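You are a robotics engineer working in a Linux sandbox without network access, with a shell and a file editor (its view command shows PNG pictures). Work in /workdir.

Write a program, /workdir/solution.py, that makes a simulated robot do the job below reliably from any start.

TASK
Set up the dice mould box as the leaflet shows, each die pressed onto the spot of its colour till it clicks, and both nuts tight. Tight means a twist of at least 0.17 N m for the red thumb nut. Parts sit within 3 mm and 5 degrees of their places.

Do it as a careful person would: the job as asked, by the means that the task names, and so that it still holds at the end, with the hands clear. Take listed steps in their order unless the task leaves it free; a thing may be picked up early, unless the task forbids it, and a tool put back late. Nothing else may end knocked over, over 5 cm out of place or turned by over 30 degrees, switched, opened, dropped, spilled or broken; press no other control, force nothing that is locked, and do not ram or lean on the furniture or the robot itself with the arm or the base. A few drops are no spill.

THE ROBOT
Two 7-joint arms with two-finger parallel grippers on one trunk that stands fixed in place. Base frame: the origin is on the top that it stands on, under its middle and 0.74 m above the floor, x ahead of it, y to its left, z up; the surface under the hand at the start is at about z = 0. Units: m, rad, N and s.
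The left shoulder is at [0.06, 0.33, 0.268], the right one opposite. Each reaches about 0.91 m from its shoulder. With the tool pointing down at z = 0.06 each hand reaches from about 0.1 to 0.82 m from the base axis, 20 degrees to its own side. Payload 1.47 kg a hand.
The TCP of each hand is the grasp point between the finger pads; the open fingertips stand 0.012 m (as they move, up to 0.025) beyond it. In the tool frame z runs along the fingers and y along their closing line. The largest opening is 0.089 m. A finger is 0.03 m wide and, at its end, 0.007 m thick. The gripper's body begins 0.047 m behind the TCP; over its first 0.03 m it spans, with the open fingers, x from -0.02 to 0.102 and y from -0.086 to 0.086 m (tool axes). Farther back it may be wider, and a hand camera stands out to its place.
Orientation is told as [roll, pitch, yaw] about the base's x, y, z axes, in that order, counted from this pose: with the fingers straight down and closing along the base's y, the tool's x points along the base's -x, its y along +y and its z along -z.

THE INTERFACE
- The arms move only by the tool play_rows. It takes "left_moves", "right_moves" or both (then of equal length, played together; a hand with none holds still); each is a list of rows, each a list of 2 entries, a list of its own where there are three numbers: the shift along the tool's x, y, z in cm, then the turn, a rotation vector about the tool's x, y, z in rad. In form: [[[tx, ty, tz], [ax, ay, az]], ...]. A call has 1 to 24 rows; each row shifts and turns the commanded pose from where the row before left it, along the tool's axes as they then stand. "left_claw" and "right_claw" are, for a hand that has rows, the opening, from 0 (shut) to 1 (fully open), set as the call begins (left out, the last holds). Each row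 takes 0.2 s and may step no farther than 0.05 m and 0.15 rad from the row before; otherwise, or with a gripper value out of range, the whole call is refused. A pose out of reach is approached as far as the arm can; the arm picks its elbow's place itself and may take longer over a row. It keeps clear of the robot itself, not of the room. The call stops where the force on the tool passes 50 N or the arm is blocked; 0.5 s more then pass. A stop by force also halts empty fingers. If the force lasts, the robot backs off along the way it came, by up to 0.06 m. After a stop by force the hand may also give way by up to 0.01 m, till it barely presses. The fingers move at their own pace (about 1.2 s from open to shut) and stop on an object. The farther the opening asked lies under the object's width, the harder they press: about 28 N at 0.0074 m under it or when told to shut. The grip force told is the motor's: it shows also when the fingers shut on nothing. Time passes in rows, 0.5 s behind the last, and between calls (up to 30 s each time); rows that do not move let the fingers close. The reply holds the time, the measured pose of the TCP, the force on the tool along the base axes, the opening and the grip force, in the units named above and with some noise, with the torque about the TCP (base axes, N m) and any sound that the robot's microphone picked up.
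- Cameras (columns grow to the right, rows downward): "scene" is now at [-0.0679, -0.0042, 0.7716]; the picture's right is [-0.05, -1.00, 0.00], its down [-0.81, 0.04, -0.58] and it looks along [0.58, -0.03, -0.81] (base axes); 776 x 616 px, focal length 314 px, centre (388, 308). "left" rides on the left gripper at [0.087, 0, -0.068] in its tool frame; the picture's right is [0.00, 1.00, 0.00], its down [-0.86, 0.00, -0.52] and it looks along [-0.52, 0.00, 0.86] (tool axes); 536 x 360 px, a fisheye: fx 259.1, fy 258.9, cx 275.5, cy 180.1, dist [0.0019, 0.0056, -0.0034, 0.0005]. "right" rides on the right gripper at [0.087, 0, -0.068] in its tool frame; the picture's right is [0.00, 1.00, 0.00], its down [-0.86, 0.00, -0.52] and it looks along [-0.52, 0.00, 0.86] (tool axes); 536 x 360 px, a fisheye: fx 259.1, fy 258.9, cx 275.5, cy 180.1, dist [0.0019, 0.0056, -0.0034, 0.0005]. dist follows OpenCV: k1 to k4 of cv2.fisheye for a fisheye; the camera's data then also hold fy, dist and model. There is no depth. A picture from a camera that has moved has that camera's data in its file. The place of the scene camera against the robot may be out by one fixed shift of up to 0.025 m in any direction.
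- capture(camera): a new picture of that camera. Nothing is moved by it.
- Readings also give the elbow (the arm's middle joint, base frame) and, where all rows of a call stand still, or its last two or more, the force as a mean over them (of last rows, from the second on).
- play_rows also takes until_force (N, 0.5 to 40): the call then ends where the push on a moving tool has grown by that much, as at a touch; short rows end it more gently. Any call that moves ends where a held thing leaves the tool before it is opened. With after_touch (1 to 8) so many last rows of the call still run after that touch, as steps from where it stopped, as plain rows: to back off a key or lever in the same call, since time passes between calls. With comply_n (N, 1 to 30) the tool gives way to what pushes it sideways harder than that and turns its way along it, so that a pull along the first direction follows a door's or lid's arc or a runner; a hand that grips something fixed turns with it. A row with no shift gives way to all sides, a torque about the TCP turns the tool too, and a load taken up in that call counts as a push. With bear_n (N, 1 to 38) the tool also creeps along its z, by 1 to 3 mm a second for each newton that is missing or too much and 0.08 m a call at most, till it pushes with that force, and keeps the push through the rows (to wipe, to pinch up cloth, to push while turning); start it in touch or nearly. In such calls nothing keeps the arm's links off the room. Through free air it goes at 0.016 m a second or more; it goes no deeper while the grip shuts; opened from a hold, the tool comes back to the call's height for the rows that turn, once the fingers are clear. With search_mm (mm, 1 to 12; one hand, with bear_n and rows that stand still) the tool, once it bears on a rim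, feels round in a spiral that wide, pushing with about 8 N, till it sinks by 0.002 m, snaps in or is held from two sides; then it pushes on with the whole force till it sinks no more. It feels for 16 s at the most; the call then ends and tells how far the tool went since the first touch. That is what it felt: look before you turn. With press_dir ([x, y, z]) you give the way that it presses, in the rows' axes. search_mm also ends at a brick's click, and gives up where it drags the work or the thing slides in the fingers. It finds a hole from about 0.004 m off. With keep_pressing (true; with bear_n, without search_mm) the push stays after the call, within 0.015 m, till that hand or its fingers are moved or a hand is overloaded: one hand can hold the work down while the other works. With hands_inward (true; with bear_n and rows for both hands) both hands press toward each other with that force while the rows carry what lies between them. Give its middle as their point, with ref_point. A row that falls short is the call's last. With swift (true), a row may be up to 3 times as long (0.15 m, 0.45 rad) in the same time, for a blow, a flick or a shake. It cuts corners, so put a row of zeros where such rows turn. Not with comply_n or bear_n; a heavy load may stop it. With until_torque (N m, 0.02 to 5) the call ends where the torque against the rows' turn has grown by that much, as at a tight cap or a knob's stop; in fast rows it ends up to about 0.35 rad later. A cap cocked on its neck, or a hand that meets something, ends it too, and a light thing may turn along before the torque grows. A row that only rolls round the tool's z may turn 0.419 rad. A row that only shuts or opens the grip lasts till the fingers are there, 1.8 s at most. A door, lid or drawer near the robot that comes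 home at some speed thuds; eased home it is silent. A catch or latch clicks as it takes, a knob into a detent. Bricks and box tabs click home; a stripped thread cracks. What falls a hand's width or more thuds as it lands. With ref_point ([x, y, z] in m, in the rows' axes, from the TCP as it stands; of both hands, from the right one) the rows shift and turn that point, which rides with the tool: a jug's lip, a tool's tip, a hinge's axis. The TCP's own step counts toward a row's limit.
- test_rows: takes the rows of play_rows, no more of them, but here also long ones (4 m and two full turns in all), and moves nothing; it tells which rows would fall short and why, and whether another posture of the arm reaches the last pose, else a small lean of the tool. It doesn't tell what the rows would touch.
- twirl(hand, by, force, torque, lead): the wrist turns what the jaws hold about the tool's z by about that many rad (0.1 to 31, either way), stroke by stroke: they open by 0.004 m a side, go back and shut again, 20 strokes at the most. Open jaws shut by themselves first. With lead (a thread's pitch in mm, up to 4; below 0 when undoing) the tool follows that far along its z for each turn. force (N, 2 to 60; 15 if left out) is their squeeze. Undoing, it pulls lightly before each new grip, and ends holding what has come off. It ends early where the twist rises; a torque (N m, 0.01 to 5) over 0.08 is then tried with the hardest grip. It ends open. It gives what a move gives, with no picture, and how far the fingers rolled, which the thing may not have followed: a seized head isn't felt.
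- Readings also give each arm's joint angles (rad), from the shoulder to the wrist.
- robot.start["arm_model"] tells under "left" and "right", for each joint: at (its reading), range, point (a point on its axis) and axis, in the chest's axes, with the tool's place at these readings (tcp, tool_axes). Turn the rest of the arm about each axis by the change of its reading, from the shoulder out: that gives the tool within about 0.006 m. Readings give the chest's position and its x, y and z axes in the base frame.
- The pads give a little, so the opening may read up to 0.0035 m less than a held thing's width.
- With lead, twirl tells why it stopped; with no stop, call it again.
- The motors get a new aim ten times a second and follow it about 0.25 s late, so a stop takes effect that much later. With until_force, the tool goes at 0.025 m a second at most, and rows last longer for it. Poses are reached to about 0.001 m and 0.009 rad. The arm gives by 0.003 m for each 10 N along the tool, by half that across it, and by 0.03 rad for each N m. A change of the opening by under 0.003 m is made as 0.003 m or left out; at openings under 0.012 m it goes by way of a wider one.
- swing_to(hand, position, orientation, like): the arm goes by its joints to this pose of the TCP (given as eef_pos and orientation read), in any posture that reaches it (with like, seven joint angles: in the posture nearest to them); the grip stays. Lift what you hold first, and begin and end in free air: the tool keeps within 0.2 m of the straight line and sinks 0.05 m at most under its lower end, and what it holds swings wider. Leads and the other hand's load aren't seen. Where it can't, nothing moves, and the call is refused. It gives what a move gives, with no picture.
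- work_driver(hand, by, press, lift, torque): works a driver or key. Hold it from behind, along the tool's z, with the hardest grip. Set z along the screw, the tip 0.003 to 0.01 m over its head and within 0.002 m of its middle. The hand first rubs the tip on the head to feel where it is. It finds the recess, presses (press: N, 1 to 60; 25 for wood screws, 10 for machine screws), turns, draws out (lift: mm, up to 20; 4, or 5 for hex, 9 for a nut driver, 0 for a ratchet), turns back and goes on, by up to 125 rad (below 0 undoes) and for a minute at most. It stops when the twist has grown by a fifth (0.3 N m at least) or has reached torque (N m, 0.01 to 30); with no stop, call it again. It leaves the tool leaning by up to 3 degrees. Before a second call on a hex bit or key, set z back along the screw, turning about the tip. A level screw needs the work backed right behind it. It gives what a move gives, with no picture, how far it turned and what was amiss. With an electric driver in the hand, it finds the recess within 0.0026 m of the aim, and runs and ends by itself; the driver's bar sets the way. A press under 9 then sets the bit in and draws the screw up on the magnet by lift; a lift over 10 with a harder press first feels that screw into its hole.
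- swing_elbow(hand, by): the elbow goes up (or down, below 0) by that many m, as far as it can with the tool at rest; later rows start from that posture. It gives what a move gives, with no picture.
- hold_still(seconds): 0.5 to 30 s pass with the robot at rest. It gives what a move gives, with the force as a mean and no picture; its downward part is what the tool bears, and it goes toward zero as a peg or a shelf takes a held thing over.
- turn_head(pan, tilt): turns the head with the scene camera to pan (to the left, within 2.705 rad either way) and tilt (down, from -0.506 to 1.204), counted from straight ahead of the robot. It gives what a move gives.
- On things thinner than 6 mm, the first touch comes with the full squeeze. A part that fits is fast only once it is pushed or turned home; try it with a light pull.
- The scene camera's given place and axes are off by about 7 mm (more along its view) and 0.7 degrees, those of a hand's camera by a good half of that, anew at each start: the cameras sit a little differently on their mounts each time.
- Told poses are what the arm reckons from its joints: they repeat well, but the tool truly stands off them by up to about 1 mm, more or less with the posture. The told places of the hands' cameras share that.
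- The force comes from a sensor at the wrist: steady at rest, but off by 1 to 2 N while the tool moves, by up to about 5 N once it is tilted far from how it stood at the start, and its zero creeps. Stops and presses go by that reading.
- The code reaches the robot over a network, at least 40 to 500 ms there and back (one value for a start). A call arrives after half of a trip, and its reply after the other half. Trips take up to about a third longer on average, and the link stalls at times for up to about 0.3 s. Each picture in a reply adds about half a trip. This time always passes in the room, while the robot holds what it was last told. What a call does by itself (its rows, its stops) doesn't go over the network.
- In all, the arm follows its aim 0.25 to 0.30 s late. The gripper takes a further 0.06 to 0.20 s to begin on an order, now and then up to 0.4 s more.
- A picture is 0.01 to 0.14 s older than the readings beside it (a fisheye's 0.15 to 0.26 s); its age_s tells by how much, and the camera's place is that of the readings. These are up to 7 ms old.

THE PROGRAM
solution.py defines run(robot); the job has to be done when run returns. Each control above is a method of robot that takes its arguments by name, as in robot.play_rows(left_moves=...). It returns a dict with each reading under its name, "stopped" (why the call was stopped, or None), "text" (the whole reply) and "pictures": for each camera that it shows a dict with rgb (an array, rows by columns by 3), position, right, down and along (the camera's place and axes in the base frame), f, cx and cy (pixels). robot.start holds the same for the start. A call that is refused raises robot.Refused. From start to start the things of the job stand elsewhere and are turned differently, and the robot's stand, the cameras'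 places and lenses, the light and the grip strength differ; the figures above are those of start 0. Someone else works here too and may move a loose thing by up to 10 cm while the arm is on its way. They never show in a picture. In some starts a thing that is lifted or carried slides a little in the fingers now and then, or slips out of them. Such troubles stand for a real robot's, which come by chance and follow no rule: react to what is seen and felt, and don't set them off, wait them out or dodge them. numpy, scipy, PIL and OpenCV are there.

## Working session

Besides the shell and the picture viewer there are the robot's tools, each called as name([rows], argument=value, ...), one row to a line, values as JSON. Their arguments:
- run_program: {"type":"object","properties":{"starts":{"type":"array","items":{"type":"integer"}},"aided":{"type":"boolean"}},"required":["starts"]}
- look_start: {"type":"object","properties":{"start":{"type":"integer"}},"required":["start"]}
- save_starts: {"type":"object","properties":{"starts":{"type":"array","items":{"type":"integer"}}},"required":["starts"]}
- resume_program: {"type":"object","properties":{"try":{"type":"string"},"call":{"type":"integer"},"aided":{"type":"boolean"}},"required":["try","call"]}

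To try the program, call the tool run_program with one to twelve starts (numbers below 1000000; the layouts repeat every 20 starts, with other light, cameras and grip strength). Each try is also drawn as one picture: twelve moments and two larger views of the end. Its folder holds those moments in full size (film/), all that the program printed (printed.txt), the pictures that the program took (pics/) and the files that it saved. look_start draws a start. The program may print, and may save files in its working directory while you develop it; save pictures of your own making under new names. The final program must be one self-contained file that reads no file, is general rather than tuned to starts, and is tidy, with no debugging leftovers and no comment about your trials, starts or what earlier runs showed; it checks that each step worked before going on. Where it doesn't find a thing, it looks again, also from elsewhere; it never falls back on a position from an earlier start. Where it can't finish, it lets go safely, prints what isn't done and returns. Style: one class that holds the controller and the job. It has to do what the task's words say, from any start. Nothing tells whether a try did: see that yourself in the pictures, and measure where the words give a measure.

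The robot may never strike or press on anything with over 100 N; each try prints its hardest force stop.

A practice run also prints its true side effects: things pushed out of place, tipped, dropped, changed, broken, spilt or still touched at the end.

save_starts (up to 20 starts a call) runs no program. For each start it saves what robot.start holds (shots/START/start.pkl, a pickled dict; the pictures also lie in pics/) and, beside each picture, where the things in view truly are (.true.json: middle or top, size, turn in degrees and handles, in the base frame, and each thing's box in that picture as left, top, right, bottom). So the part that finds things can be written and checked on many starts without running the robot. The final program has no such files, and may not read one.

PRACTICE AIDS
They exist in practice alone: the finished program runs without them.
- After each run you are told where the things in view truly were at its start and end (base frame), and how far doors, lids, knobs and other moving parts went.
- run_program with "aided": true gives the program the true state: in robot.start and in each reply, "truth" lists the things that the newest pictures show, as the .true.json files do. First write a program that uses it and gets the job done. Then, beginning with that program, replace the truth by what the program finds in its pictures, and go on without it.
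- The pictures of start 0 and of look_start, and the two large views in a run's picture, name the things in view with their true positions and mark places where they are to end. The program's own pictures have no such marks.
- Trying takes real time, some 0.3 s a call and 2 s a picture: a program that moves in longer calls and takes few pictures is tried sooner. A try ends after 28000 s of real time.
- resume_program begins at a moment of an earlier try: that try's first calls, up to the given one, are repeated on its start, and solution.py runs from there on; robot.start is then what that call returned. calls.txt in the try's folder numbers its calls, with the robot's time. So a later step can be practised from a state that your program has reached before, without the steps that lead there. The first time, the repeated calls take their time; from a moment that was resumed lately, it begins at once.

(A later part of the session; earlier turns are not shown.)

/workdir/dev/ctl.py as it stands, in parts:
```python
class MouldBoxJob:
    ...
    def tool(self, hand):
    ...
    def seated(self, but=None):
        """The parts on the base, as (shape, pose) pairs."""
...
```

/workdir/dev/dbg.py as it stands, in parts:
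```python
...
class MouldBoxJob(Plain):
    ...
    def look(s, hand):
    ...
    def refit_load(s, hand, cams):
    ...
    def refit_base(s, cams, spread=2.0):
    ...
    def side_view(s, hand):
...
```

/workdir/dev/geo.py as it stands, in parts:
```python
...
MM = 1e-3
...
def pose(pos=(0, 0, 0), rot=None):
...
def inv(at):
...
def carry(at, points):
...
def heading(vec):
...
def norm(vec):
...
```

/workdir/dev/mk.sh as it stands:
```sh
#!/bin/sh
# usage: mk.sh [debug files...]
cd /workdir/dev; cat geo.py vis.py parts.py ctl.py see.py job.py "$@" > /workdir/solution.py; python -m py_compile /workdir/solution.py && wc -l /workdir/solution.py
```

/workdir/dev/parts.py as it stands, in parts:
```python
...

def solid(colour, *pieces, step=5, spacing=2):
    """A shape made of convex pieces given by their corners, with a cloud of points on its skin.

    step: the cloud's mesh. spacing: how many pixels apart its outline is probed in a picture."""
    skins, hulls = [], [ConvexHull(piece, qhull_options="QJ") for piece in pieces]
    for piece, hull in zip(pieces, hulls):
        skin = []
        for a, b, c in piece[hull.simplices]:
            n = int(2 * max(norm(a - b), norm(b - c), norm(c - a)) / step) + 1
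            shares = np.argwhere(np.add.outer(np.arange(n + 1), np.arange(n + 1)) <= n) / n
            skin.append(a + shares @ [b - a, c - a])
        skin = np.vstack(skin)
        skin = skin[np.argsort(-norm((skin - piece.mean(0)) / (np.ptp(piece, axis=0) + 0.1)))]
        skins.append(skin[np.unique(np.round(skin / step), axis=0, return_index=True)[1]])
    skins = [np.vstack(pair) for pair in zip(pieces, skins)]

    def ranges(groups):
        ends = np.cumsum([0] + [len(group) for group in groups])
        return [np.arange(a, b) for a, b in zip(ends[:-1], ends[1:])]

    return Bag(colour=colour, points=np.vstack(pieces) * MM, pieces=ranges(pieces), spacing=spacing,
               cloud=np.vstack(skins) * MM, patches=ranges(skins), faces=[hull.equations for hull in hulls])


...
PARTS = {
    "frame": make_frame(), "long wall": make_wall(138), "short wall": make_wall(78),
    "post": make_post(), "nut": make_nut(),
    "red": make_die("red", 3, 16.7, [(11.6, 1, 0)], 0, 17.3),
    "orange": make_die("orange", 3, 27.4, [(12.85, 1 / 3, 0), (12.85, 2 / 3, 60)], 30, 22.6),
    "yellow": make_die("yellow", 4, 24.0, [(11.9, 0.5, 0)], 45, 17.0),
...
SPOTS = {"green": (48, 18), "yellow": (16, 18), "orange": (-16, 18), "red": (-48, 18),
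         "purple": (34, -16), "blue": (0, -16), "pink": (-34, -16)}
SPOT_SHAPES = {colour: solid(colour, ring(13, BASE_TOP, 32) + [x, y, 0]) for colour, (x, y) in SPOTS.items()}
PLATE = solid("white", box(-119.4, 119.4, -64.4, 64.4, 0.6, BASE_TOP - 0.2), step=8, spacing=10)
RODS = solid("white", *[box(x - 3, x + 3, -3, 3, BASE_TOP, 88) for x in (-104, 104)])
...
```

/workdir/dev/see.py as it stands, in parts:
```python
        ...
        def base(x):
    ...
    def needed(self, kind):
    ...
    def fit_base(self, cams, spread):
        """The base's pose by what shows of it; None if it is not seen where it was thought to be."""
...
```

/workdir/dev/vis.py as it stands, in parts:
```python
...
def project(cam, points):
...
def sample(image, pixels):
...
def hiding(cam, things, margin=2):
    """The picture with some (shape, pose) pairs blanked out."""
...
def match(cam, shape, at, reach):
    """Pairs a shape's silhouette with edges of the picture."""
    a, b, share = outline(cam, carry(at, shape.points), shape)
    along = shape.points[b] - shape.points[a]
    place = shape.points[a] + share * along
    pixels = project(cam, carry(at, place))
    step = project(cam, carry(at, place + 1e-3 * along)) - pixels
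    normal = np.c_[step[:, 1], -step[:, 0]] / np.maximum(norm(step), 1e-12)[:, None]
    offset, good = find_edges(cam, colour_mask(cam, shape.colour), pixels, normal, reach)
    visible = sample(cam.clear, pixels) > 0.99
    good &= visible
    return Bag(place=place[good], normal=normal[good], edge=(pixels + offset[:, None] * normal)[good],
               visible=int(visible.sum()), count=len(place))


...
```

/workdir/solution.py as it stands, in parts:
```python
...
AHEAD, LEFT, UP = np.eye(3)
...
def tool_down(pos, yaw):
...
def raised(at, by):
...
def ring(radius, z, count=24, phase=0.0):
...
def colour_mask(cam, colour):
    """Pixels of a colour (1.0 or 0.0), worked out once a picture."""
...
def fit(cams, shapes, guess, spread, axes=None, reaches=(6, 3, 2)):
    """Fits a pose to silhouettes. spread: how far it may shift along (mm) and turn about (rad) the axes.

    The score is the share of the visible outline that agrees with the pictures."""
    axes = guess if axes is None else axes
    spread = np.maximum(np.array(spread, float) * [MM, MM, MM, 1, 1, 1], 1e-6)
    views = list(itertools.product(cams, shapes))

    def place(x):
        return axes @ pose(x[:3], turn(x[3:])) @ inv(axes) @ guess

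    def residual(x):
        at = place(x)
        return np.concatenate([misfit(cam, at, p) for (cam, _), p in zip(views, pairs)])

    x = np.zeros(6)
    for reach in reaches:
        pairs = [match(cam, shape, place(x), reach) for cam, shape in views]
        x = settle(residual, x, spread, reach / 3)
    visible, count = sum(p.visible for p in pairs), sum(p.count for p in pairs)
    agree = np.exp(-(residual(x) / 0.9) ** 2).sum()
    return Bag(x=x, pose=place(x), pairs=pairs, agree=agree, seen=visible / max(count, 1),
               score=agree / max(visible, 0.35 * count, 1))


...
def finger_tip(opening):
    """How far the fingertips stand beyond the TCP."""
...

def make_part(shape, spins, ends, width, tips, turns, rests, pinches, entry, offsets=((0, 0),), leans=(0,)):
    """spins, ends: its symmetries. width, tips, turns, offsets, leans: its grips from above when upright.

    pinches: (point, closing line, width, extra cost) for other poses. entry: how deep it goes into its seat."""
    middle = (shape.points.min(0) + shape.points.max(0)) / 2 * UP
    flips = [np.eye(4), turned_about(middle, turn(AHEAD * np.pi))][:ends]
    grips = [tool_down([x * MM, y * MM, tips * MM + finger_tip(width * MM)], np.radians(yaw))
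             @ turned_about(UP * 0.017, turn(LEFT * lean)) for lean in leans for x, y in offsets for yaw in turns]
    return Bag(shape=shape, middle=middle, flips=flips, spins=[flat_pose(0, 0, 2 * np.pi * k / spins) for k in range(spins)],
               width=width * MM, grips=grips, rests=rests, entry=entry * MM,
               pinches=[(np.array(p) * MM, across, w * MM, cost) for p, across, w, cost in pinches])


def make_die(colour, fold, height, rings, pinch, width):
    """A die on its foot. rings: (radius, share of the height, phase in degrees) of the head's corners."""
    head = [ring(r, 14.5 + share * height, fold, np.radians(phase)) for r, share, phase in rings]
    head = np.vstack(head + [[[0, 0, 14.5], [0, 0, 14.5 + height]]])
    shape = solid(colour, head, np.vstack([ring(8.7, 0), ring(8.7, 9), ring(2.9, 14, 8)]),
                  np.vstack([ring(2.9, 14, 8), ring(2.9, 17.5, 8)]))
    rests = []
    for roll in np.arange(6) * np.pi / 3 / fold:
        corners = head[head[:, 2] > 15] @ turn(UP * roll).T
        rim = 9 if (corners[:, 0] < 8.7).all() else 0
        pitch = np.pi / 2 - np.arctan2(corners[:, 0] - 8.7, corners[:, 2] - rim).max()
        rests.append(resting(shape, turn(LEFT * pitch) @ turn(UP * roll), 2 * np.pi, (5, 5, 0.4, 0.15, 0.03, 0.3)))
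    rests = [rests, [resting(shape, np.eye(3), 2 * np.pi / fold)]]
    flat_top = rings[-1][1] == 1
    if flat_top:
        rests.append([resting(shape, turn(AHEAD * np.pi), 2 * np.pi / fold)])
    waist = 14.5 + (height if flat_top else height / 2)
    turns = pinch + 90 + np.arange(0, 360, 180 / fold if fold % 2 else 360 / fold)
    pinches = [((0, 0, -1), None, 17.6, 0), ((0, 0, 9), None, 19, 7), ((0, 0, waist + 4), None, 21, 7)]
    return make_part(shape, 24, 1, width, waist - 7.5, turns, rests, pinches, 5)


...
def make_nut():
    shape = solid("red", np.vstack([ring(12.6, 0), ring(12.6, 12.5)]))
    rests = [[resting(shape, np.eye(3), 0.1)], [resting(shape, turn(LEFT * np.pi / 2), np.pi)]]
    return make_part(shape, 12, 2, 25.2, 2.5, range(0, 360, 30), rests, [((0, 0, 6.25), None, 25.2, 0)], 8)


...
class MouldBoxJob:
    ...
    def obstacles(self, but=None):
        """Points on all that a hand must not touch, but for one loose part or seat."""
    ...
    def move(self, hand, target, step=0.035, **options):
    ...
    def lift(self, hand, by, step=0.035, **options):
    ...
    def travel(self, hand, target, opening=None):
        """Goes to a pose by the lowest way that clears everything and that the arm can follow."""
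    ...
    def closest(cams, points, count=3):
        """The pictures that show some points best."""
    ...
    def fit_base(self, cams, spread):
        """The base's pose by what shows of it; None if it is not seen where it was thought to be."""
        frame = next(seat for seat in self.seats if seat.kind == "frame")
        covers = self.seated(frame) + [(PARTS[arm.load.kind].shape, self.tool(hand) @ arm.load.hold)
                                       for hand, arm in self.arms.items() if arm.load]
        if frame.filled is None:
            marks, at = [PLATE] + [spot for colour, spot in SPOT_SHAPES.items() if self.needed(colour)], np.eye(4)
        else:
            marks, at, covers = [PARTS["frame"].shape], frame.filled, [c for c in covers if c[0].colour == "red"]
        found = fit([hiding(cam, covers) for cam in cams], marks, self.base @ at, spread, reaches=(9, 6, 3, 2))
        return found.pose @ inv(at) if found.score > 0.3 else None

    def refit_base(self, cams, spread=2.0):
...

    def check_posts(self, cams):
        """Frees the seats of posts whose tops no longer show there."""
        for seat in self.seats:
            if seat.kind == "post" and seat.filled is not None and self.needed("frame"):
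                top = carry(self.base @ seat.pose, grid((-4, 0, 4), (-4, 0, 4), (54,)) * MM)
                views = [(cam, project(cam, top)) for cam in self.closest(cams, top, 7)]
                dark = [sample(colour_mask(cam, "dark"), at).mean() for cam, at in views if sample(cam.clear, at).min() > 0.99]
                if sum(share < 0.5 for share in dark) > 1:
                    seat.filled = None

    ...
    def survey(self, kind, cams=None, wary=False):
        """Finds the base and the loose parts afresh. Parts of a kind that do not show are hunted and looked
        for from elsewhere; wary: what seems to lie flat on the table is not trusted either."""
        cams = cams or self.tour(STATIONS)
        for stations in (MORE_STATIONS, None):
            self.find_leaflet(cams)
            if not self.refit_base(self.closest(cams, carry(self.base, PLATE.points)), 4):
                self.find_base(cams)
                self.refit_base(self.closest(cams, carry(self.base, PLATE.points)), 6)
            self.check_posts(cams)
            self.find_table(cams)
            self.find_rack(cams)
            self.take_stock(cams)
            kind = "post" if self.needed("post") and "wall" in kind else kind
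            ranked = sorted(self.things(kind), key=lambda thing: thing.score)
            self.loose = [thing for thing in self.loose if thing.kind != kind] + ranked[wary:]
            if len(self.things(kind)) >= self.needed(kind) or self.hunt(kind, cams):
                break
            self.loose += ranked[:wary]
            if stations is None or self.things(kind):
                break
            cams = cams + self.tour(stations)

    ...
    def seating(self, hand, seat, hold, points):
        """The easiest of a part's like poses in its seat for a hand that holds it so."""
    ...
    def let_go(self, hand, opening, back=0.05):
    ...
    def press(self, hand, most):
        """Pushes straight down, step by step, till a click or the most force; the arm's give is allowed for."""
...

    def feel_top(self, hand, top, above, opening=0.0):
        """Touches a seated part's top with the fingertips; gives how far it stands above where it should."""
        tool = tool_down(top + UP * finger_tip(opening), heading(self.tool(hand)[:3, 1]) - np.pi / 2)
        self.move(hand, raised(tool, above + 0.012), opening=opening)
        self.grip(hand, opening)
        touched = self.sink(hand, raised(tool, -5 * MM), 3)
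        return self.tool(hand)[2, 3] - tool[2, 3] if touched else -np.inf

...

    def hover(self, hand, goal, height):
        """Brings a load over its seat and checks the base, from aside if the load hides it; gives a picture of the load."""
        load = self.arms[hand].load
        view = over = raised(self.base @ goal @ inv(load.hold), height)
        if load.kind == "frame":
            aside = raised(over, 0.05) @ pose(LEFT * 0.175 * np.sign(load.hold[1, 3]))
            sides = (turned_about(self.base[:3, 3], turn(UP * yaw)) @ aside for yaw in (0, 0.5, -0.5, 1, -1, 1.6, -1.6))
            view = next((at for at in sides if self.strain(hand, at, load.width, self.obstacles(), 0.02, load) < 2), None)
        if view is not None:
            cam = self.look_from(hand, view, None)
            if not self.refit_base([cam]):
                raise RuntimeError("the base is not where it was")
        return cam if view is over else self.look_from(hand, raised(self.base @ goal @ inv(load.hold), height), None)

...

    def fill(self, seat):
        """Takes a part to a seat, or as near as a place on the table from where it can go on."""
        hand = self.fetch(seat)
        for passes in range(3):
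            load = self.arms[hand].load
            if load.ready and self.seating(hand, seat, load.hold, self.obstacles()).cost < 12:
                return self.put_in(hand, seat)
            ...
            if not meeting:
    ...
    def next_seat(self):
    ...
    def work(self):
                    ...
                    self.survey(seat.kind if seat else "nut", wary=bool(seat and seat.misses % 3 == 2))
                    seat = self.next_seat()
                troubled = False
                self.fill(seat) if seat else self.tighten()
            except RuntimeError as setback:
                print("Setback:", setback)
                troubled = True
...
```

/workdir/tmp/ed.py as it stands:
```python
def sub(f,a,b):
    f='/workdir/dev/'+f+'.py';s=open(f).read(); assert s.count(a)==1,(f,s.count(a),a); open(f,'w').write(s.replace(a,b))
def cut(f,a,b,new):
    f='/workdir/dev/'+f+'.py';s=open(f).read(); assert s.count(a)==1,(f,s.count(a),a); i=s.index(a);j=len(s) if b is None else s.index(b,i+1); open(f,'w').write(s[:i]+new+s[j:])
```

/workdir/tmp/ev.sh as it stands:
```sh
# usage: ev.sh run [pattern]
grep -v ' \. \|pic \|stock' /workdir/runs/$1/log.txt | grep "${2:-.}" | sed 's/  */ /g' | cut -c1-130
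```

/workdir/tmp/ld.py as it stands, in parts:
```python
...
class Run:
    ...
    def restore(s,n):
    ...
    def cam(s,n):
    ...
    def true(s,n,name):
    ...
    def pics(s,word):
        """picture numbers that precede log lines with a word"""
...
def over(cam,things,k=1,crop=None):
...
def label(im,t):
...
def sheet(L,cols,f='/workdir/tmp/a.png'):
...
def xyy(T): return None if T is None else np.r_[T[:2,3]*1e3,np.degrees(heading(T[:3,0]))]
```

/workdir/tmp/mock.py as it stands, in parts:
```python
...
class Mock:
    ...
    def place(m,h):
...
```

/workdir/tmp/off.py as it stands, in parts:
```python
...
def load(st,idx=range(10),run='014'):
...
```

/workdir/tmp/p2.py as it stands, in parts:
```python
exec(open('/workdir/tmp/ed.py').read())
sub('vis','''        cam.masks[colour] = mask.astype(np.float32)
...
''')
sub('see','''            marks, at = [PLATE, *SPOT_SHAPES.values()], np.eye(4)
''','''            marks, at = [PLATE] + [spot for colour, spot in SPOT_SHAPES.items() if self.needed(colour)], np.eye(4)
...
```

```bash
cd /workdir; export OMP_NUM_THREADS=1 OPENBLAS_NUM_THREADS=1; for s in 4 6 8 9 11; do grep -v ' \. \|pic ' runs/022_start$s/log.txt | grep -A1 "put_in .*\(wall\|frame\)" | grep " base " | sed 's/  */ /g' | cut -d' ' -f6- | tr '\n' '|'; echo; done; cat > tmp/z13.py <<'E'
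exec(open('/workdir/tmp/ld.py').read())
L=[]
for name in sys.argv[1:]:
    r=Run(name);out=[]
    for n,l in r.pics('base'):
        if n<24 or n not in r.V: continue
        j=r.restore(n);c=r.cam(n)
        if not j.arms[c.hand].load or j.arms[c.hand].load.kind!='frame': continue
        last=[]
        pf=fit
        def fit(*a,**k):
            last.append((a,pf(*a,**k)));return last[-1][1]
        j.fit_base([c],(2,2,0,0,0,.02));fit=pf
        a,f=last[-1];T=r.true(n,'base')
        print(name,n,f.score,f.x*1e3,'before',xyy(j.base),'after',xyy(f.pose),[(t['centre'],t['yaw']) for t in T], 'cam',carry(inv(j.base),c.pose[:3,3])*1e3)
        im=over(a[0][0],[(s,j.base) for s in a[1]],2)
        p=f.pairs[0]
        for e in p.edge: cv2.circle(im,tuple(((e+.5)*2-.5).round().astype(int)),1,(0,255,0),-1)
        x=project(c,j.base[:3,3])[0];x=int(np.clip(x*2-267,0,536));L.append(label(np.ascontiguousarray(im[:520,x:x+534]),'%s %d %.2f'%(name[4:],n,f.score)));break
sheet(L[:4],2)
E
timeout 500 python tmp/z13.py 022_start4 022_start8 022_start9 022_start11 022_start6
```

```text
0.90 [-0.2 0.8 -0. ] 7.4|0.87 [ 0.1 -0.1 -0. ] -1.2|0.90 [-0.6 0.7 0. ] 2.4|0.86 [-0.6 -0.3 -0. ] 1.6|0.84 [-0.2 3.2 -0. ] -0.7|
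[ 4.7 0.2 -0. ] 0.1|[ 0.3 -0.4 -0. ] -3.6|[-1.6 0.1 -0. ] 3.4|[ 0.2 0. -0. ] 0.9|[-1.1 -0.3 0. ] -1.5|
0.89 [ 2.4 -0.3 0. ] -2.5|0.94 [0.3 0.5 0. ] -0.4|0.90 [-0.1 -0.2 0. ] 2.5|0.86 [0.1 0.1 0. ] 4.8|0.88 [0.2 2.3 0. ] -4.0|
0.85 [ 4.6 -0.1 0. ] 0.4|0.91 [ 1. -1.3 -0. ] -7.3|0.83 [-1.7 0.3 0. ] 2.4|0.90 [ 0.4 -0.2 -0. ] -1.0|0.85 [3.6 1.5 0. ] 6.0|
0.92 [-0.3 1. -0. ] -2.6|0.92 [ 0.1 -0.5 -0. ] 3.4|0.81 [-1.3 -3.7 0. ] -3.7|0.85 [ 2.1 4.7 -0. ] 1.5|0.88 [ 1.5 -0.4 0. ] 3.1|
022_start4 76 0.8429063459212625 [-0.5 -3.2 -0.   0.   0.  -0.7] before [ 440.6  -97.9 -166.3] after [ 440.4  -94.7 -166.3] [([0.442, -0.099, 0.044], -166.0)] cam [-11.1 152.3 252.2]
022_start8 88 0.8760366341436651 [-0.  -2.3  0.   0.  -0.  -4. ] before [438.3  21.2 176.2] after [438.5  23.5 175.9] [([0.438, 0.02, 0.044], 176.0)] cam [-84.5 128.8 258.2]
022_start9 92 0.8541381352542705 [ 1.8 -3.5  0.   0.   0.   6. ] before [564.5 -27.3  85.4] after [568.1 -25.8  85.7] [([0.565, -0.027, 0.044], 85.0)] cam [ 83.4 127.3 247.9]
022_start11 81 0.8835547787122346 [ 1.5  0.6  0.  -0.   0.   3.1] before [ 552.  -132.6  -35.1] after [ 553.6 -133.   -35. ] [([0.551, -0.134, 0.044], -35.0)] cam [  92.6 -127.   256.2]
022_start6 178 0.9102632003128972 [-0.3  1.1  0.  -0.  -0.  -1.2] before [491.2 -49.6  90.3] after [490.1 -50.   90.2] [([0.493, -0.05, 0.044], 90.0)] cam [ -88.6 -128.1  253.4]
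```

View /workdir/tmp/a.png

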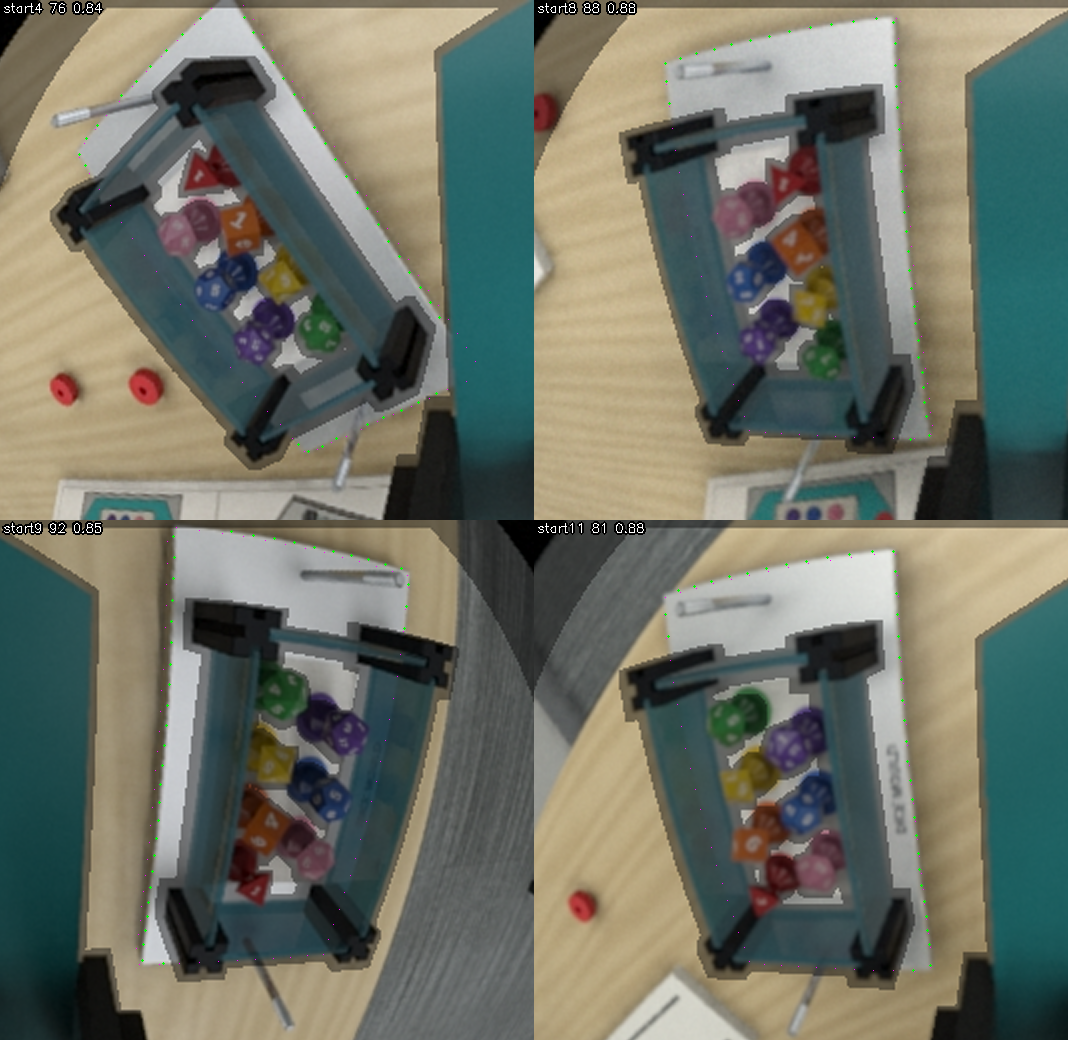

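```bash
cd /workdir; export OMP_NUM_THREADS=1 OPENBLAS_NUM_THREADS=1; cat > tmp/e1.py <<'E'
exec(open('/workdir/tmp/ed.py').read())
sub('parts','def solid(colour, *pieces, step=5, spacing=2):','def solid(colour, *pieces, step=5, spacing=2, shade=-np.inf):')
sub('parts','''    step: the cloud's mesh. spacing: how many pixels apart its outline is probed in a picture."""''','''    step: the cloud's mesh. spacing: how many pixels apart its outline is probed in a picture.
    shade: the height under which its outline is not trusted, since a side in shade loses its colour."""''')
sub('parts','pieces=ranges(pieces), spacing=spacing,','pieces=ranges(pieces), spacing=spacing, shade=shade * MM,')
sub('vis','    visible = sample(cam.clear, pixels) > 0.99\n','    visible = (sample(cam.clear, pixels) > 0.99) & (place[:, 2] > shape.shade)\n')
sub('parts','BASE_TOP - 0.2), step=8, spacing=10)','BASE_TOP - 0.2), step=8, spacing=10, shade=13)')
E
python tmp/e1.py; cat > tmp/z16.py <<'E'
exec(open('/workdir/tmp/ld.py').read())
P0=Bag(**{**vars(PLATE),'shade':-1});P4=Bag(**{**vars(PLATE),'spacing':4})
R={}
for name in sys.argv[1:]:
    r=Run(name)
    for n,l in r.pics('base'):
        if n<24 or n not in r.V: continue
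        j=r.restore(n);c=r.cam(n);ld=j.arms[c.hand].load;T=r.true(n,'base')
        if not ld or ld.kind=='nut' or not T or l.split()[3]!='True': continue
        covers=j.seated()+[(PARTS[ld.kind].shape,c.tool@ld.hold)];h=hiding(c,covers)
        free=[s for k,s in SPOT_SHAPES.items() if j.needed(k)];al=list(SPOT_SHAPES.values())
        row=[]
        for marks in ([P0]+al,[P0]+free,[PLATE]+free,[P4]+free,[P4]+al):
            f=fit([h],marks,j.base,(2,2,0,0,0,.02),reaches=(9,6,3,2));row.append([*(f.pose[:2,3]-T[0]['centre'][:2])*1e3,f.score])
        k='die' if ld.kind in SPOTS else ld.kind[-4:];R.setdefault(k,[]).append(row)
        if k in('wall','rame'): print(name[9:],n,k,' '.join('(%4.1f %4.1f %.2f)'%tuple(x) for x in row))
for k,v in R.items():
    v=np.array(v);print(k,len(v),'rms',np.sqrt((v[...,:2]**2).sum(2).mean(0)).round(2).tolist(),'max',norm(v[...,:2]).max(0),'minscore',v[...,2].min(0).round(2).tolist())
E
timeout 570 python tmp/z16.py 019_start0 019_start11 022_start4 022_start6 022_start8 022_start9 022_start11
```

```text
0 61 wall (-1.2 -0.1 0.96) (-1.2 -0.2 0.94) (-1.2 -0.2 0.94) (-1.2 -0.2 0.94) (-1.2 -0.1 0.95)
0 77 wall (-1.2  0.4 0.95) (-1.4  0.1 0.92) (-1.4  0.1 0.92) (-1.4  0.1 0.92) (-1.2  0.3 0.94)
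0 81 wall (-1.2  0.8 0.82) (-1.3  1.3 0.88) (-1.1  0.7 0.73) (-1.0  0.6 0.75) (-1.0  0.4 0.71)
0 85 wall (-1.4  0.6 0.73) (-1.6  0.9 0.88) (-1.3  0.4 0.63) (-1.1  0.2 0.65) (-1.1  0.2 0.60)
0 88 rame (-1.1  0.3 0.43) (-1.4  0.6 0.06) (-1.4  0.6 0.06) (-1.3  0.4 0.07) (-1.1  0.3 0.33)
0 101 rame (-1.1 -0.2 0.47) (-0.8 -0.2 0.10) (-0.8 -0.2 0.10) (-0.8 -0.2 0.09) (-1.1 -0.2 0.38)
11 124 wall ( 0.3  0.5 0.95) ( 0.3  0.8 0.94) ( 0.3  0.8 0.94) ( 0.3  0.7 0.95) ( 0.3  0.6 0.95)
11 128 wall ( 0.3  0.3 0.94) ( 0.1  0.2 0.92) ( 0.1  0.2 0.92) ( 0.1  0.2 0.91) ( 0.3  0.3 0.93)
4 61 wall (-1.0  0.9 0.95) (-0.4  0.9 0.90) (-0.4  0.9 0.90) (-1.1  0.7 0.93) (-1.0  0.8 0.95)
4 65 wall (-0.8  0.7 0.95) (-0.2  0.8 0.87) (-0.2  0.8 0.87) (-0.7  0.7 0.89) (-0.8  0.7 0.94)
4 69 wall (-0.7  1.2 0.89) (-0.8  1.5 0.90) (-0.6  0.7 0.80) (-0.7  0.9 0.79) (-0.6  0.9 0.71)
4 73 wall (-1.2  1.0 0.81) (-1.4  1.1 0.86) (-1.2  0.7 0.61) (-1.1  0.5 0.62) (-1.1  0.7 0.61)
4 76 rame (-1.7  4.3 0.35) (-1.6  4.3 0.84) (-0.8  0.9 0.71) (-0.8  0.9 0.72) (-0.8  1.0 0.36)
4 78 rame (-0.5  2.0 0.28) (-1.1  3.8 0.79) ( 0.0 -0.3 0.72) (-0.2  0.1 0.73) (-0.4  0.5 0.40)
6 163 wall (-0.5  0.5 0.72) (-0.7  0.6 0.93) (-0.7  0.6 0.93) (-0.7  0.6 0.96) (-0.6  0.5 0.91)
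6 167 wall (-0.3  0.4 0.96) (-0.3  0.2 0.94) (-0.3  0.2 0.94) (-0.4  0.3 0.94) (-0.3  0.4 0.96)
6 171 wall (-1.2  0.4 0.71) (-2.0  0.4 0.85) (-0.4  0.4 0.76) (-0.4  0.4 0.79) (-0.6  0.4 0.75)
6 175 wall (-1.0  0.5 0.80) (-1.8  0.4 0.86) (-0.5  0.3 0.63) (-0.4  0.3 0.62) (-0.4  0.4 0.67)
6 178 rame (-2.4  0.2 0.51) (-2.9  0.0 0.91) (-1.1 -0.0 0.70) (-1.1 -0.0 0.68) (-0.7  0.1 0.53)
8 73 wall (-0.1  1.1 0.90) ( 0.0  0.9 0.89) ( 0.0  0.9 0.89) ( 0.1  0.9 0.88) (-0.1  1.1 0.90)
8 77 wall (-0.2  0.9 0.88) ( 0.3  1.3 0.94) ( 0.3  1.3 0.94) ( 0.4  1.3 0.92) (-0.1  1.0 0.85)
8 81 wall ( 0.4  0.9 0.81) ( 0.2  1.1 0.90) ( 0.1  0.7 0.83) ( 0.1  0.3 0.79) ( 0.2  0.4 0.65)
8 85 wall ( 0.1  1.1 0.77) ( 0.3  1.2 0.86) ( 0.3  1.1 0.55) ( 0.3  0.9 0.58) ( 0.2  0.8 0.59)
8 88 rame ( 0.3  3.5 0.40) ( 0.5  3.5 0.88) ( 0.4  1.6 0.66) ( 0.4  1.7 0.68) ( 0.3  1.4 0.36)
9 77 wall (-0.0  1.2 0.69) (-0.2  0.9 0.85) (-0.2  0.9 0.85) (-0.2  0.7 0.85) (-0.1  1.2 0.79)
9 81 wall ( 0.6 -0.1 0.94) ( 0.8 -0.4 0.91) ( 0.8 -0.4 0.91) ( 0.8 -0.4 0.92) ( 0.7 -0.1 0.93)
9 85 wall (-0.6 -0.4 0.70) (-1.0 -0.1 0.83) ( 0.4 -0.2 0.69) ( 0.3 -0.2 0.73) ( 0.2 -0.3 0.67)
9 89 wall (-0.1 -0.0 0.84) (-0.5 -0.3 0.90) (-0.0 -0.4 0.62) ( 0.2 -0.5 0.58) ( 0.3 -0.2 0.69)
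9 92 rame ( 3.0  1.1 0.41) ( 3.1  1.2 0.85) ( 0.6  1.4 0.67) ( 1.1  1.3 0.64) ( 0.5  1.3 0.41)
11 64 wall ( 0.2  0.4 0.95) ( 0.2  0.6 0.92) ( 0.2  0.6 0.92) ( 0.2  0.6 0.94) ( 0.2  0.5 0.94)
11 68 wall ( 0.6  0.2 0.95) ( 0.3  0.2 0.92) ( 0.3  0.2 0.92) ( 0.3  0.1 0.91) ( 0.5  0.2 0.93)
11 72 wall (-1.0 -3.5 0.42) (-1.0 -3.5 0.81) ( 0.8 -1.0 0.75) ( 0.7 -1.2 0.73) ( 0.8 -1.0 0.43)
11 74 wall (-1.1 -3.2 0.40) (-1.0 -3.3 0.80) ( 0.2 -1.6 0.68) ( 0.5 -1.1 0.74) ( 0.6 -1.0 0.40)
11 78 wall ( 0.6  0.6 0.56) ( 1.0  1.4 0.85) (-1.7 -2.6 0.52) (-0.1 -0.2 0.58) ( 0.1 -0.0 0.53)
11 81 rame ( 2.0  1.1 0.50) ( 2.6  1.0 0.88) ( 1.7 -0.4 0.61) ( 1.7 -0.4 0.63) ( 1.3 -0.4 0.51)
die 56 rms [0.82, 0.82, 0.83, 0.83, 0.83] max [1.5 1.5 1.5 1.5 1.5] minscore [0.83, 0.79, 0.86, 0.83, 0.83]
post 29 rms [1.02, 3.39, 0.97, 0.97, 0.79] max [3.2 5.4 2.7 2.7 1.4] minscore [0.43, 0.69, 0.55, 0.52, 0.55]
wall 27 rms [1.38, 1.54, 1.12, 0.92, 0.91] max [3.6 3.7 3.1 1.4 1.3] minscore [0.4, 0.8, 0.52, 0.58, 0.4]
rame 8 rms [2.77, 3.17, 1.33, 1.34, 1.18] max [4.6 4.6 1.8 1.7 1.4] minscore [0.28, 0.06, 0.06, 0.07, 0.33]
```

```bash
cd /workdir; export OMP_NUM_THREADS=1 OPENBLAS_NUM_THREADS=1; sed -i 's/step=8, spacing=10, shade=13/step=8, spacing=4, shade=13/' dev/parts.py; cat > tmp/z17.py <<'E'
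exec(open('/workdir/tmp/ld.py').read())
al=list(SPOT_SHAPES.values())
for name in sys.argv[1:]:
    r=Run(name)
    for n,l in r.pics('load'):
        if l.split()[3]!='frame' or l.split()[4]!='1': continue
        j=r.restore(n);c=r.cam(n);ld=j.arms[c.hand].load;T=r.true(n,'base')
        covers=j.seated()+[(PARTS[ld.kind].shape,c.tool@ld.hold)];row=[]
        for marks in ([PLATE]+al,al):
            f=fit([hiding(c,covers)],marks,j.base,(2,2,0,0,0,.02),reaches=(9,6,3,2));e=(f.pose[:2,3]-T[0]['centre'][:2])*1e3 if T else [np.nan]*2
            row.append('(%4.1f %4.1f yaw %.1f s%.2f agree %d vis %d)'%(*e,np.degrees(heading(f.pose[:3,0]))-(T[0]['yaw'] if T else 0),f.score,f.agree,sum(p.visible for p in f.pairs)))
        b=j.base;bad=[]
        for d in ((.015,0),(0,.015),(.032,0),(.05,.03)):
            j.base=b@pose([*d,0]);f=fit([hiding(c,j.seated()+covers[-1:])],[PLATE]+al,j.base,(2,2,0,0,0,.02),reaches=(9,6,3,2));bad.append('%.2f'%f.score)
        print(name[9:],n,*row,'moved',*bad)
E
timeout 570 python tmp/z17.py 019_start0 022_start4 022_start6 022_start8 022_start9 022_start11
```

```text
0 88 (-1.1  0.3 yaw 0.1 s0.33 agree 63 vis 66) (-1.1  0.3 yaw 0.1 s0.52 agree 59 vis 62) moved 0.03 0.00 0.00 0.00
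0 101 (-1.1 -0.2 yaw 0.4 s0.38 agree 71 vis 74) (-1.1 -0.2 yaw 0.5 s0.58 agree 63 vis 67) moved 0.03 0.02 0.01 0.00
4 77 (-1.0  0.9 yaw -0.5 s0.22 agree 41 vis 43) (-1.0  0.9 yaw -0.5 s0.33 agree 37 vis 39) moved 0.01 0.02 0.00 0.00
4 79 (-0.5  0.5 yaw -0.3 s0.22 agree 41 vis 43) (-0.5  0.5 yaw -0.3 s0.34 agree 38 vis 40) moved 0.02 0.03 0.00 0.00
6 179 (-0.7  0.1 yaw -0.2 s0.21 agree 39 vis 43) (-0.6  0.2 yaw 0.1 s0.29 agree 32 vis 35) moved 0.04 0.02 0.00 0.00
8 89 (-0.4  0.7 yaw 0.0 s0.15 agree 28 vis 32) (-0.4  0.7 yaw -0.1 s0.22 agree 24 vis 28) moved 0.04 0.05 0.01 0.00
9 93 (-0.3  0.9 yaw 0.6 s0.16 agree 31 vis 33) (-0.3  0.8 yaw 0.3 s0.21 agree 23 vis 26) moved 0.02 0.02 0.03 0.00
11 82 ( 1.1 -0.7 yaw -0.1 s0.27 agree 50 vis 55) ( 0.9 -0.7 yaw 0.2 s0.23 agree 25 vis 27) moved 0.06 0.11 0.06 0.00
```

```bash
cd /workdir; export OMP_NUM_THREADS=1 OPENBLAS_NUM_THREADS=1; cat > tmp/e1.py <<'E'
exec(open('/workdir/tmp/ed.py').read())
sub('vis','return Bag(x=x, pose=place(x), pairs=pairs, agree=agree, seen=visible / max(count, 1),','return Bag(x=x, pose=place(x), pairs=pairs, agree=agree, visible=visible, seen=visible / max(count, 1),')
sub('see','''[PLATE] + [spot for colour, spot in SPOT_SHAPES.items() if self.needed(colour)], np.eye(4)''','''[PLATE, *SPOT_SHAPES.values()], np.eye(4)''')
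sub('see','''        return found.pose @ inv(at) if found.score > 0.3 else None
''','''        if found.visible < 20:
            return self.base
        return found.pose @ inv(at) if found.agree > 0.33 * found.visible else None
''')
sub('see','''    def check_posts(self, cams):''','''    def frame_is_on(self, cams):
        """Whether the frame lies level on the posts; in that place it can only do so with the rods in its holes."""
        seat = next(seat for seat in self.seats if seat.kind == "frame")
        found = fit(cams, [PARTS["frame"].shape], self.base @ seat.pose, (4, 4, 2, 0.03, 0.03, 0.04), reaches=(12, 9, 6, 3, 2))
        return found.score > 0.3 and (abs(found.x) < (8 * MM, 8 * MM, 3 * MM, 0.04, 0.04, 0.08)).all()

    def check_posts(self, cams):''')
sub('see','''                dark = [sample(colour_mask(cam, "dark"), at).mean() for cam, at in views if sample(cam.clear, at).min() > 0.99]''',
'''                dark = [sample(colour_mask(cam, "dark") + colour_mask(cam, "teal") * (not self.needed("short wall")), at).mean()
                        for cam, at in views if sample(cam.clear, at).min() > 0.99]''')
sub('see','''            self.check_posts(cams)
''','''            seat = self.next_seat()
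            if seat and seat.kind == "frame" and self.frame_is_on(self.closest(cams, carry(self.base, PLATE.points))):
                seat.filled, kind = seat.pose, "nut"
            self.check_posts(cams)
''')
cut('job','    def hover(self, hand, goal, height):','    def fill(self, seat):','''    def insert(self, hand, seat, goal):
        """Brings the load over its seat, looks at both and lowers it in; gives the hand's pose for it."""
        part, load, wall = PARTS[seat.kind], self.arms[hand].load, "wall" in seat.kind
        hover = 0.045 if seat.kind in SPOTS else part.entry + 0.022
        self.travel(hand, raised(self.base @ goal @ inv(load.hold), hover))
        for attempt in range(3):
            cam = self.look(hand)
            if not self.refit_base([cam]):
                raise RuntimeError("the base is not where it was")
            if wall or not self.refit_load(hand, [cam]) or attempt:
                cams = [cam] + self.side_view(hand)
                if not self.refit_load(hand, cams) and cams[1:]:
                    raise RuntimeError(f"the {seat.kind} part sits askew in the fingers")
            tool = self.base @ goal @ inv(load.hold)
            if (self.slot_in if wall else self.lower_in)(hand, tool, part.entry):
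                return tool
            self.move(hand, raised(tool, hover), 0.015)
        raise RuntimeError(f"the {seat.kind} part does not go into its seat")

    def put_in(self, hand, seat):
        """Sets the load into its seat. A die is home once it has clicked, whatever happens next."""
        load, clicks, die = self.arms[hand].load, self.clicks, seat.kind in SPOTS
        goal = self.seating(hand, seat, load.hold, self.obstacles()).goal
        try:
            tool = self.insert(hand, seat, goal)
            if die and self.clicks == clicks:
                self.press(hand, 20)
            above = max(self.tool(hand)[2, 3] - tool[2, 3], 0)
            place = pose([*(self.tool(hand) @ load.hold)[:2, 3], goal[2, 3]])
            self.let_go(hand, max(load.width + 6 * MM, 12 * MM), 0.035)
            if self.snap_home(hand, seat, place, above, clicks) if die else self.press_home(hand, seat, place, above):
                seat.filled = goal
        finally:
            if die and self.clicks > clicks:
                seat.filled = goal
        self.lift(hand, 0.03)
        if seat.filled is None:
            raise RuntimeError(f"the {seat.kind} part is not home")

    def snap_home(self, hand, seat, place, above, clicks):
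        """Presses a die that has not clicked yet harder than a grip could, its point caught between the fingertips."""
        for force in (38, 42, 45):
            if self.clicks == clicks:
                there = abs(self.feel_top(hand, seat.kind, place, above) + MM) < 3.3 * MM
                if there and self.clicks == clicks:
                    self.press(hand, force)
                self.let_go(hand, 18 * MM, 0.015)
                if not there:
                    return False
        seat.doubtful = self.clicks == clicks
        return True

    def press_home(self, hand, seat, place, above):
        """Makes sure that a part that was let go is home, and presses it down with the fingertips if it is not."""
        if seat.kind == "frame":
            self.lift(hand, 0.05)
            return self.frame_is_on([self.look(hand)])
        if seat.kind == "nut":
            return abs(self.feel_top(hand, seat.kind, place, above)) < 2.5 * MM
        for _ in range(4):
            height = self.feel_top(hand, seat.kind, place, above)
            if height < 0.6 * MM:
                break
            self.press(hand, 12)
            above = height
        return -4 * MM < height < 0.6 * MM

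''')
cut('job','    def feel_top(self','        self.move(hand, raised(tool, above + 0.012)','''    def feel_top(self, hand, kind, place, above):
        """Touches the top of a part in its seat with the fingertips; gives how far it stands above where it should."""
        opening, level = PARTS[kind].crown
        tool = tool_down(place[:3, 3] + UP * (level + finger_tip(opening)), heading(self.tool(hand)[:3, 1]) - np.pi / 2)
''')
sub('parts','''rests, pinches, entry, offsets=((0, 0),), leans=(0,)):''','''rests, pinches, entry, offsets=((0, 0),), leans=(0,), crown=(0, 0)):''')
sub('parts','''    pinches: (point, closing line, width, extra cost) for other poses. entry: how deep it goes into its seat."""''',
'''    pinches: (point, closing line, width, extra cost) for other poses. entry: how deep it goes into its seat.
    crown: how far the fingers are apart to press on it, and how far under its top they then bear."""''')
sub('parts','''rests=rests, entry=entry * MM,
''','''rests=rests, entry=entry * MM, crown=(crown[0] * MM, 2 * middle[2] - crown[1] * MM),
''')
sub('parts','''    return make_part(shape, 24, 1, width, waist - 7.5, turns, rests, pinches, 5)''','''    radius, share, phase = rings[-1]
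    slope = (1 - share) * height / ring(radius, 0, fold, np.radians(phase - pinch))[:, 0].max()
    return make_part(shape, 24, 1, width, waist - 7.5, turns, rests, pinches, 5, crown=(0, 0) if flat_top else (8, 4 * slope))''')
sub('parts','''[((0, 0, 6.25), None, 25.2, 0)], 8)''','''[((0, 0, 6.25), None, 25.2, 0)], 8, crown=(12, 0))''')
E
python tmp/e1.py; sh dev/mk.sh dbg.py; python -c "
import solution as s
print({k:s.np.round(s.np.array(p.crown)*1e3,1).tolist() for k,p in s.PARTS.items()})"; rm -f log.txt; sh tmp/ev.sh 022_start11 | sed -n '/fill nut/,$p' | grep -v choose | cut -c1-120
```

```text
1811 /workdir/solution.py
{'frame': [0.0, 10.0], 'long wall': [0.0, 50.0], 'short wall': [0.0, 50.0], 'post': [0.0, 56.6], 'nut': [12.0, 12.5], 'red': [0.0, 31.2], 'orange': [8.0, 38.6], 'yellow': [8.0, 32.8], 'green': [8.0, 33.7], 'pink': [8.0, 33.7], 'blue': [8.0, 35.7], 'purple': [8.0, 36.9]}
 784 1197.3 fill nut
 788 1201.1 inspect nut 0.59 [-1.1 -2.8 0. ] truth 
 792 1203.9 inspect nut 0.58 [ 0.1 -0.6 0. ] truth 
 796 1206.6 inspect nut 0.62 [ 0.2 -0.2 -0. ] truth 
 801 1215.5 !! fill the fingers did not get the nut part
 801 1215.5 free_hands
 805 1222.5 survey nut
 849 1261.0 base True 0.65 [-0.4 -0.6 0. ] -2.8
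 849 1261.0 fill nut
 854 1271.6 inspect nut 0.60 [-0.6 -0.7 -0. ] truth 
 857 1277.5 put_in right nut
 861 1282.3 base True 0.64 [-0.8 -1. 0. ] 5.3
 861 1282.3 load nut 1 False 0.44 [-3.8 0.1 -0. -0.1 -0.8 -0. ] truth 
 867 1293.5 side 1 base 0.62 [ 0.9 -0.5 -1.8 1.7 -0.6 -4.1] cpu 0.3
 867 1293.5 load nut 2 True 0.46 [-2.7 0.1 -1.6 -0. -1.5 -0. ]|0.45 [ -2. 0.1 -2.2 -0.2 -91.9 -0.1]|0.01 [-0.1 0. -0.1 -
 867 1293.5 lower_in right 0.008
 872 1312.6 lower_in -> True
 874 1315.0 feel_top right 0 0.012
 877 1320.3 feel_top -> -0.0034671543004018562
 878 1321.3 !! put_in the nut part is not home
 878 1321.3 !! fill the nut part is not home
 878 1321.3 free_hands
 882 1326.2 survey nut
 926 1364.6 base True 0.65 [-0. -0.4 0. ] -17.0
 926 1364.6 hunt nut 
 942 1393.0 hunt -> True
 942 1393.0 fill nut
 947 1400.4 inspect nut 0.42 [ 0. -0.5 -0.3] truth 
 950 1406.3 meeting None cpu 0.1
 950 1406.3 set_down right
 955 1419.2 survey nut
1002 1463.0 base True 0.68 [ 0. -0.7 0. ] -5.1
1002 1463.0 fill nut
1007 1471.7 inspect nut 0.59 [-0.4 -0.2 0. ] truth 
1010 1477.6 put_in right nut
1014 1482.5 base True 0.64 [-1.1 -1.1 0. ] 6.0
1014 1482.5 load nut 1 False 0.32 [-3.4 0. -0. -0.1 0.1 -0. ] truth 
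1020 1493.0 side 1 base 0.62 [ 0.8 -0.8 -1.7 1.5 -0.6 -4.2] cpu 0.3
1020 1493.0 load nut 2 True 0.35 [-2.2 0.1 -1.8 0. -0.3 -0. ]|0.36 [ -1.3 0.1 -2.9 -0.2 -14.4 -0. ]|0.02 [ 0. 0. 0.1 -0.
1020 1493.0 lower_in right 0.008
1024 1505.7 lower_in -> True
1026 1508.4 feel_top right 0.0018910404374418571 0.012
1029 1513.0 feel_top -> 0.0022328456995981405
1030 1514.0 fill nut
1034 1518.8 inspect nut 0.58 [ 0. -1.5 -0. ] truth 
1038 1521.8 inspect nut 0.58 [ 0.3 -0.1 -0. ] truth 
1041 1527.5 put_in right nut
1045 1531.9 base True 0.66 [0.2 0.8 0. ] -6.9
1045 1531.9 load nut 1 False 0.45 [-3.4 0.1 -0. -0.1 -1.5 -0. ] truth 
1051 1540.2 side 1 base 0.52 [ 1.1 -0.6 -0.5 -0.4 2.1 -0.3] cpu 0.4
1051 1540.2 load nut 2 True 0.42 [-2.3 0. -1.3 -0. -1.9 -0. ]|0.47 [ -1.9 0.1 -1. -0.2 -141.1 -0.1]|0.02 [ 0.2 -0. 0.4 0
1051 1540.2 lower_in right 0.008
1056 1553.0 lower_in -> True
1058 1555.8 feel_top right 0.0009338559908469019 0.012
1061 1560.3 feel_top -> 0.0023328456995981434
1062 1561.3 turn_nut nut 5.0
1073 1688.3 turn_nut -> (5.000011692174985, False)
1073 1688.3 turn_nut nut 9
1085 1865.3 turn_nut -> (6.130489252956717, True)
1085 1865.3 turn_nut nut 9
1095 1904.9 turn_nut -> (0.944425432307307, False)
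1095 1904.9 free_hands
1100 1912.9 survey nut
1144 1948.6 base True 0.65 [-0.4 0.2 0. ] -7.6
1144 1948.6 turn_nut nut 9
1156 1997.9 turn_nut -> (0.5638859633745852, True)
1156 1997.9 turn_nut nut 9
1170 2029.3 turn_nut -> (0.03326338310620613, True)
1170 2029.3 turn_nut nut 9
1185 2070.1 turn_nut -> (0.1610648024089981, True)
1185 2070.1 free_hands
```

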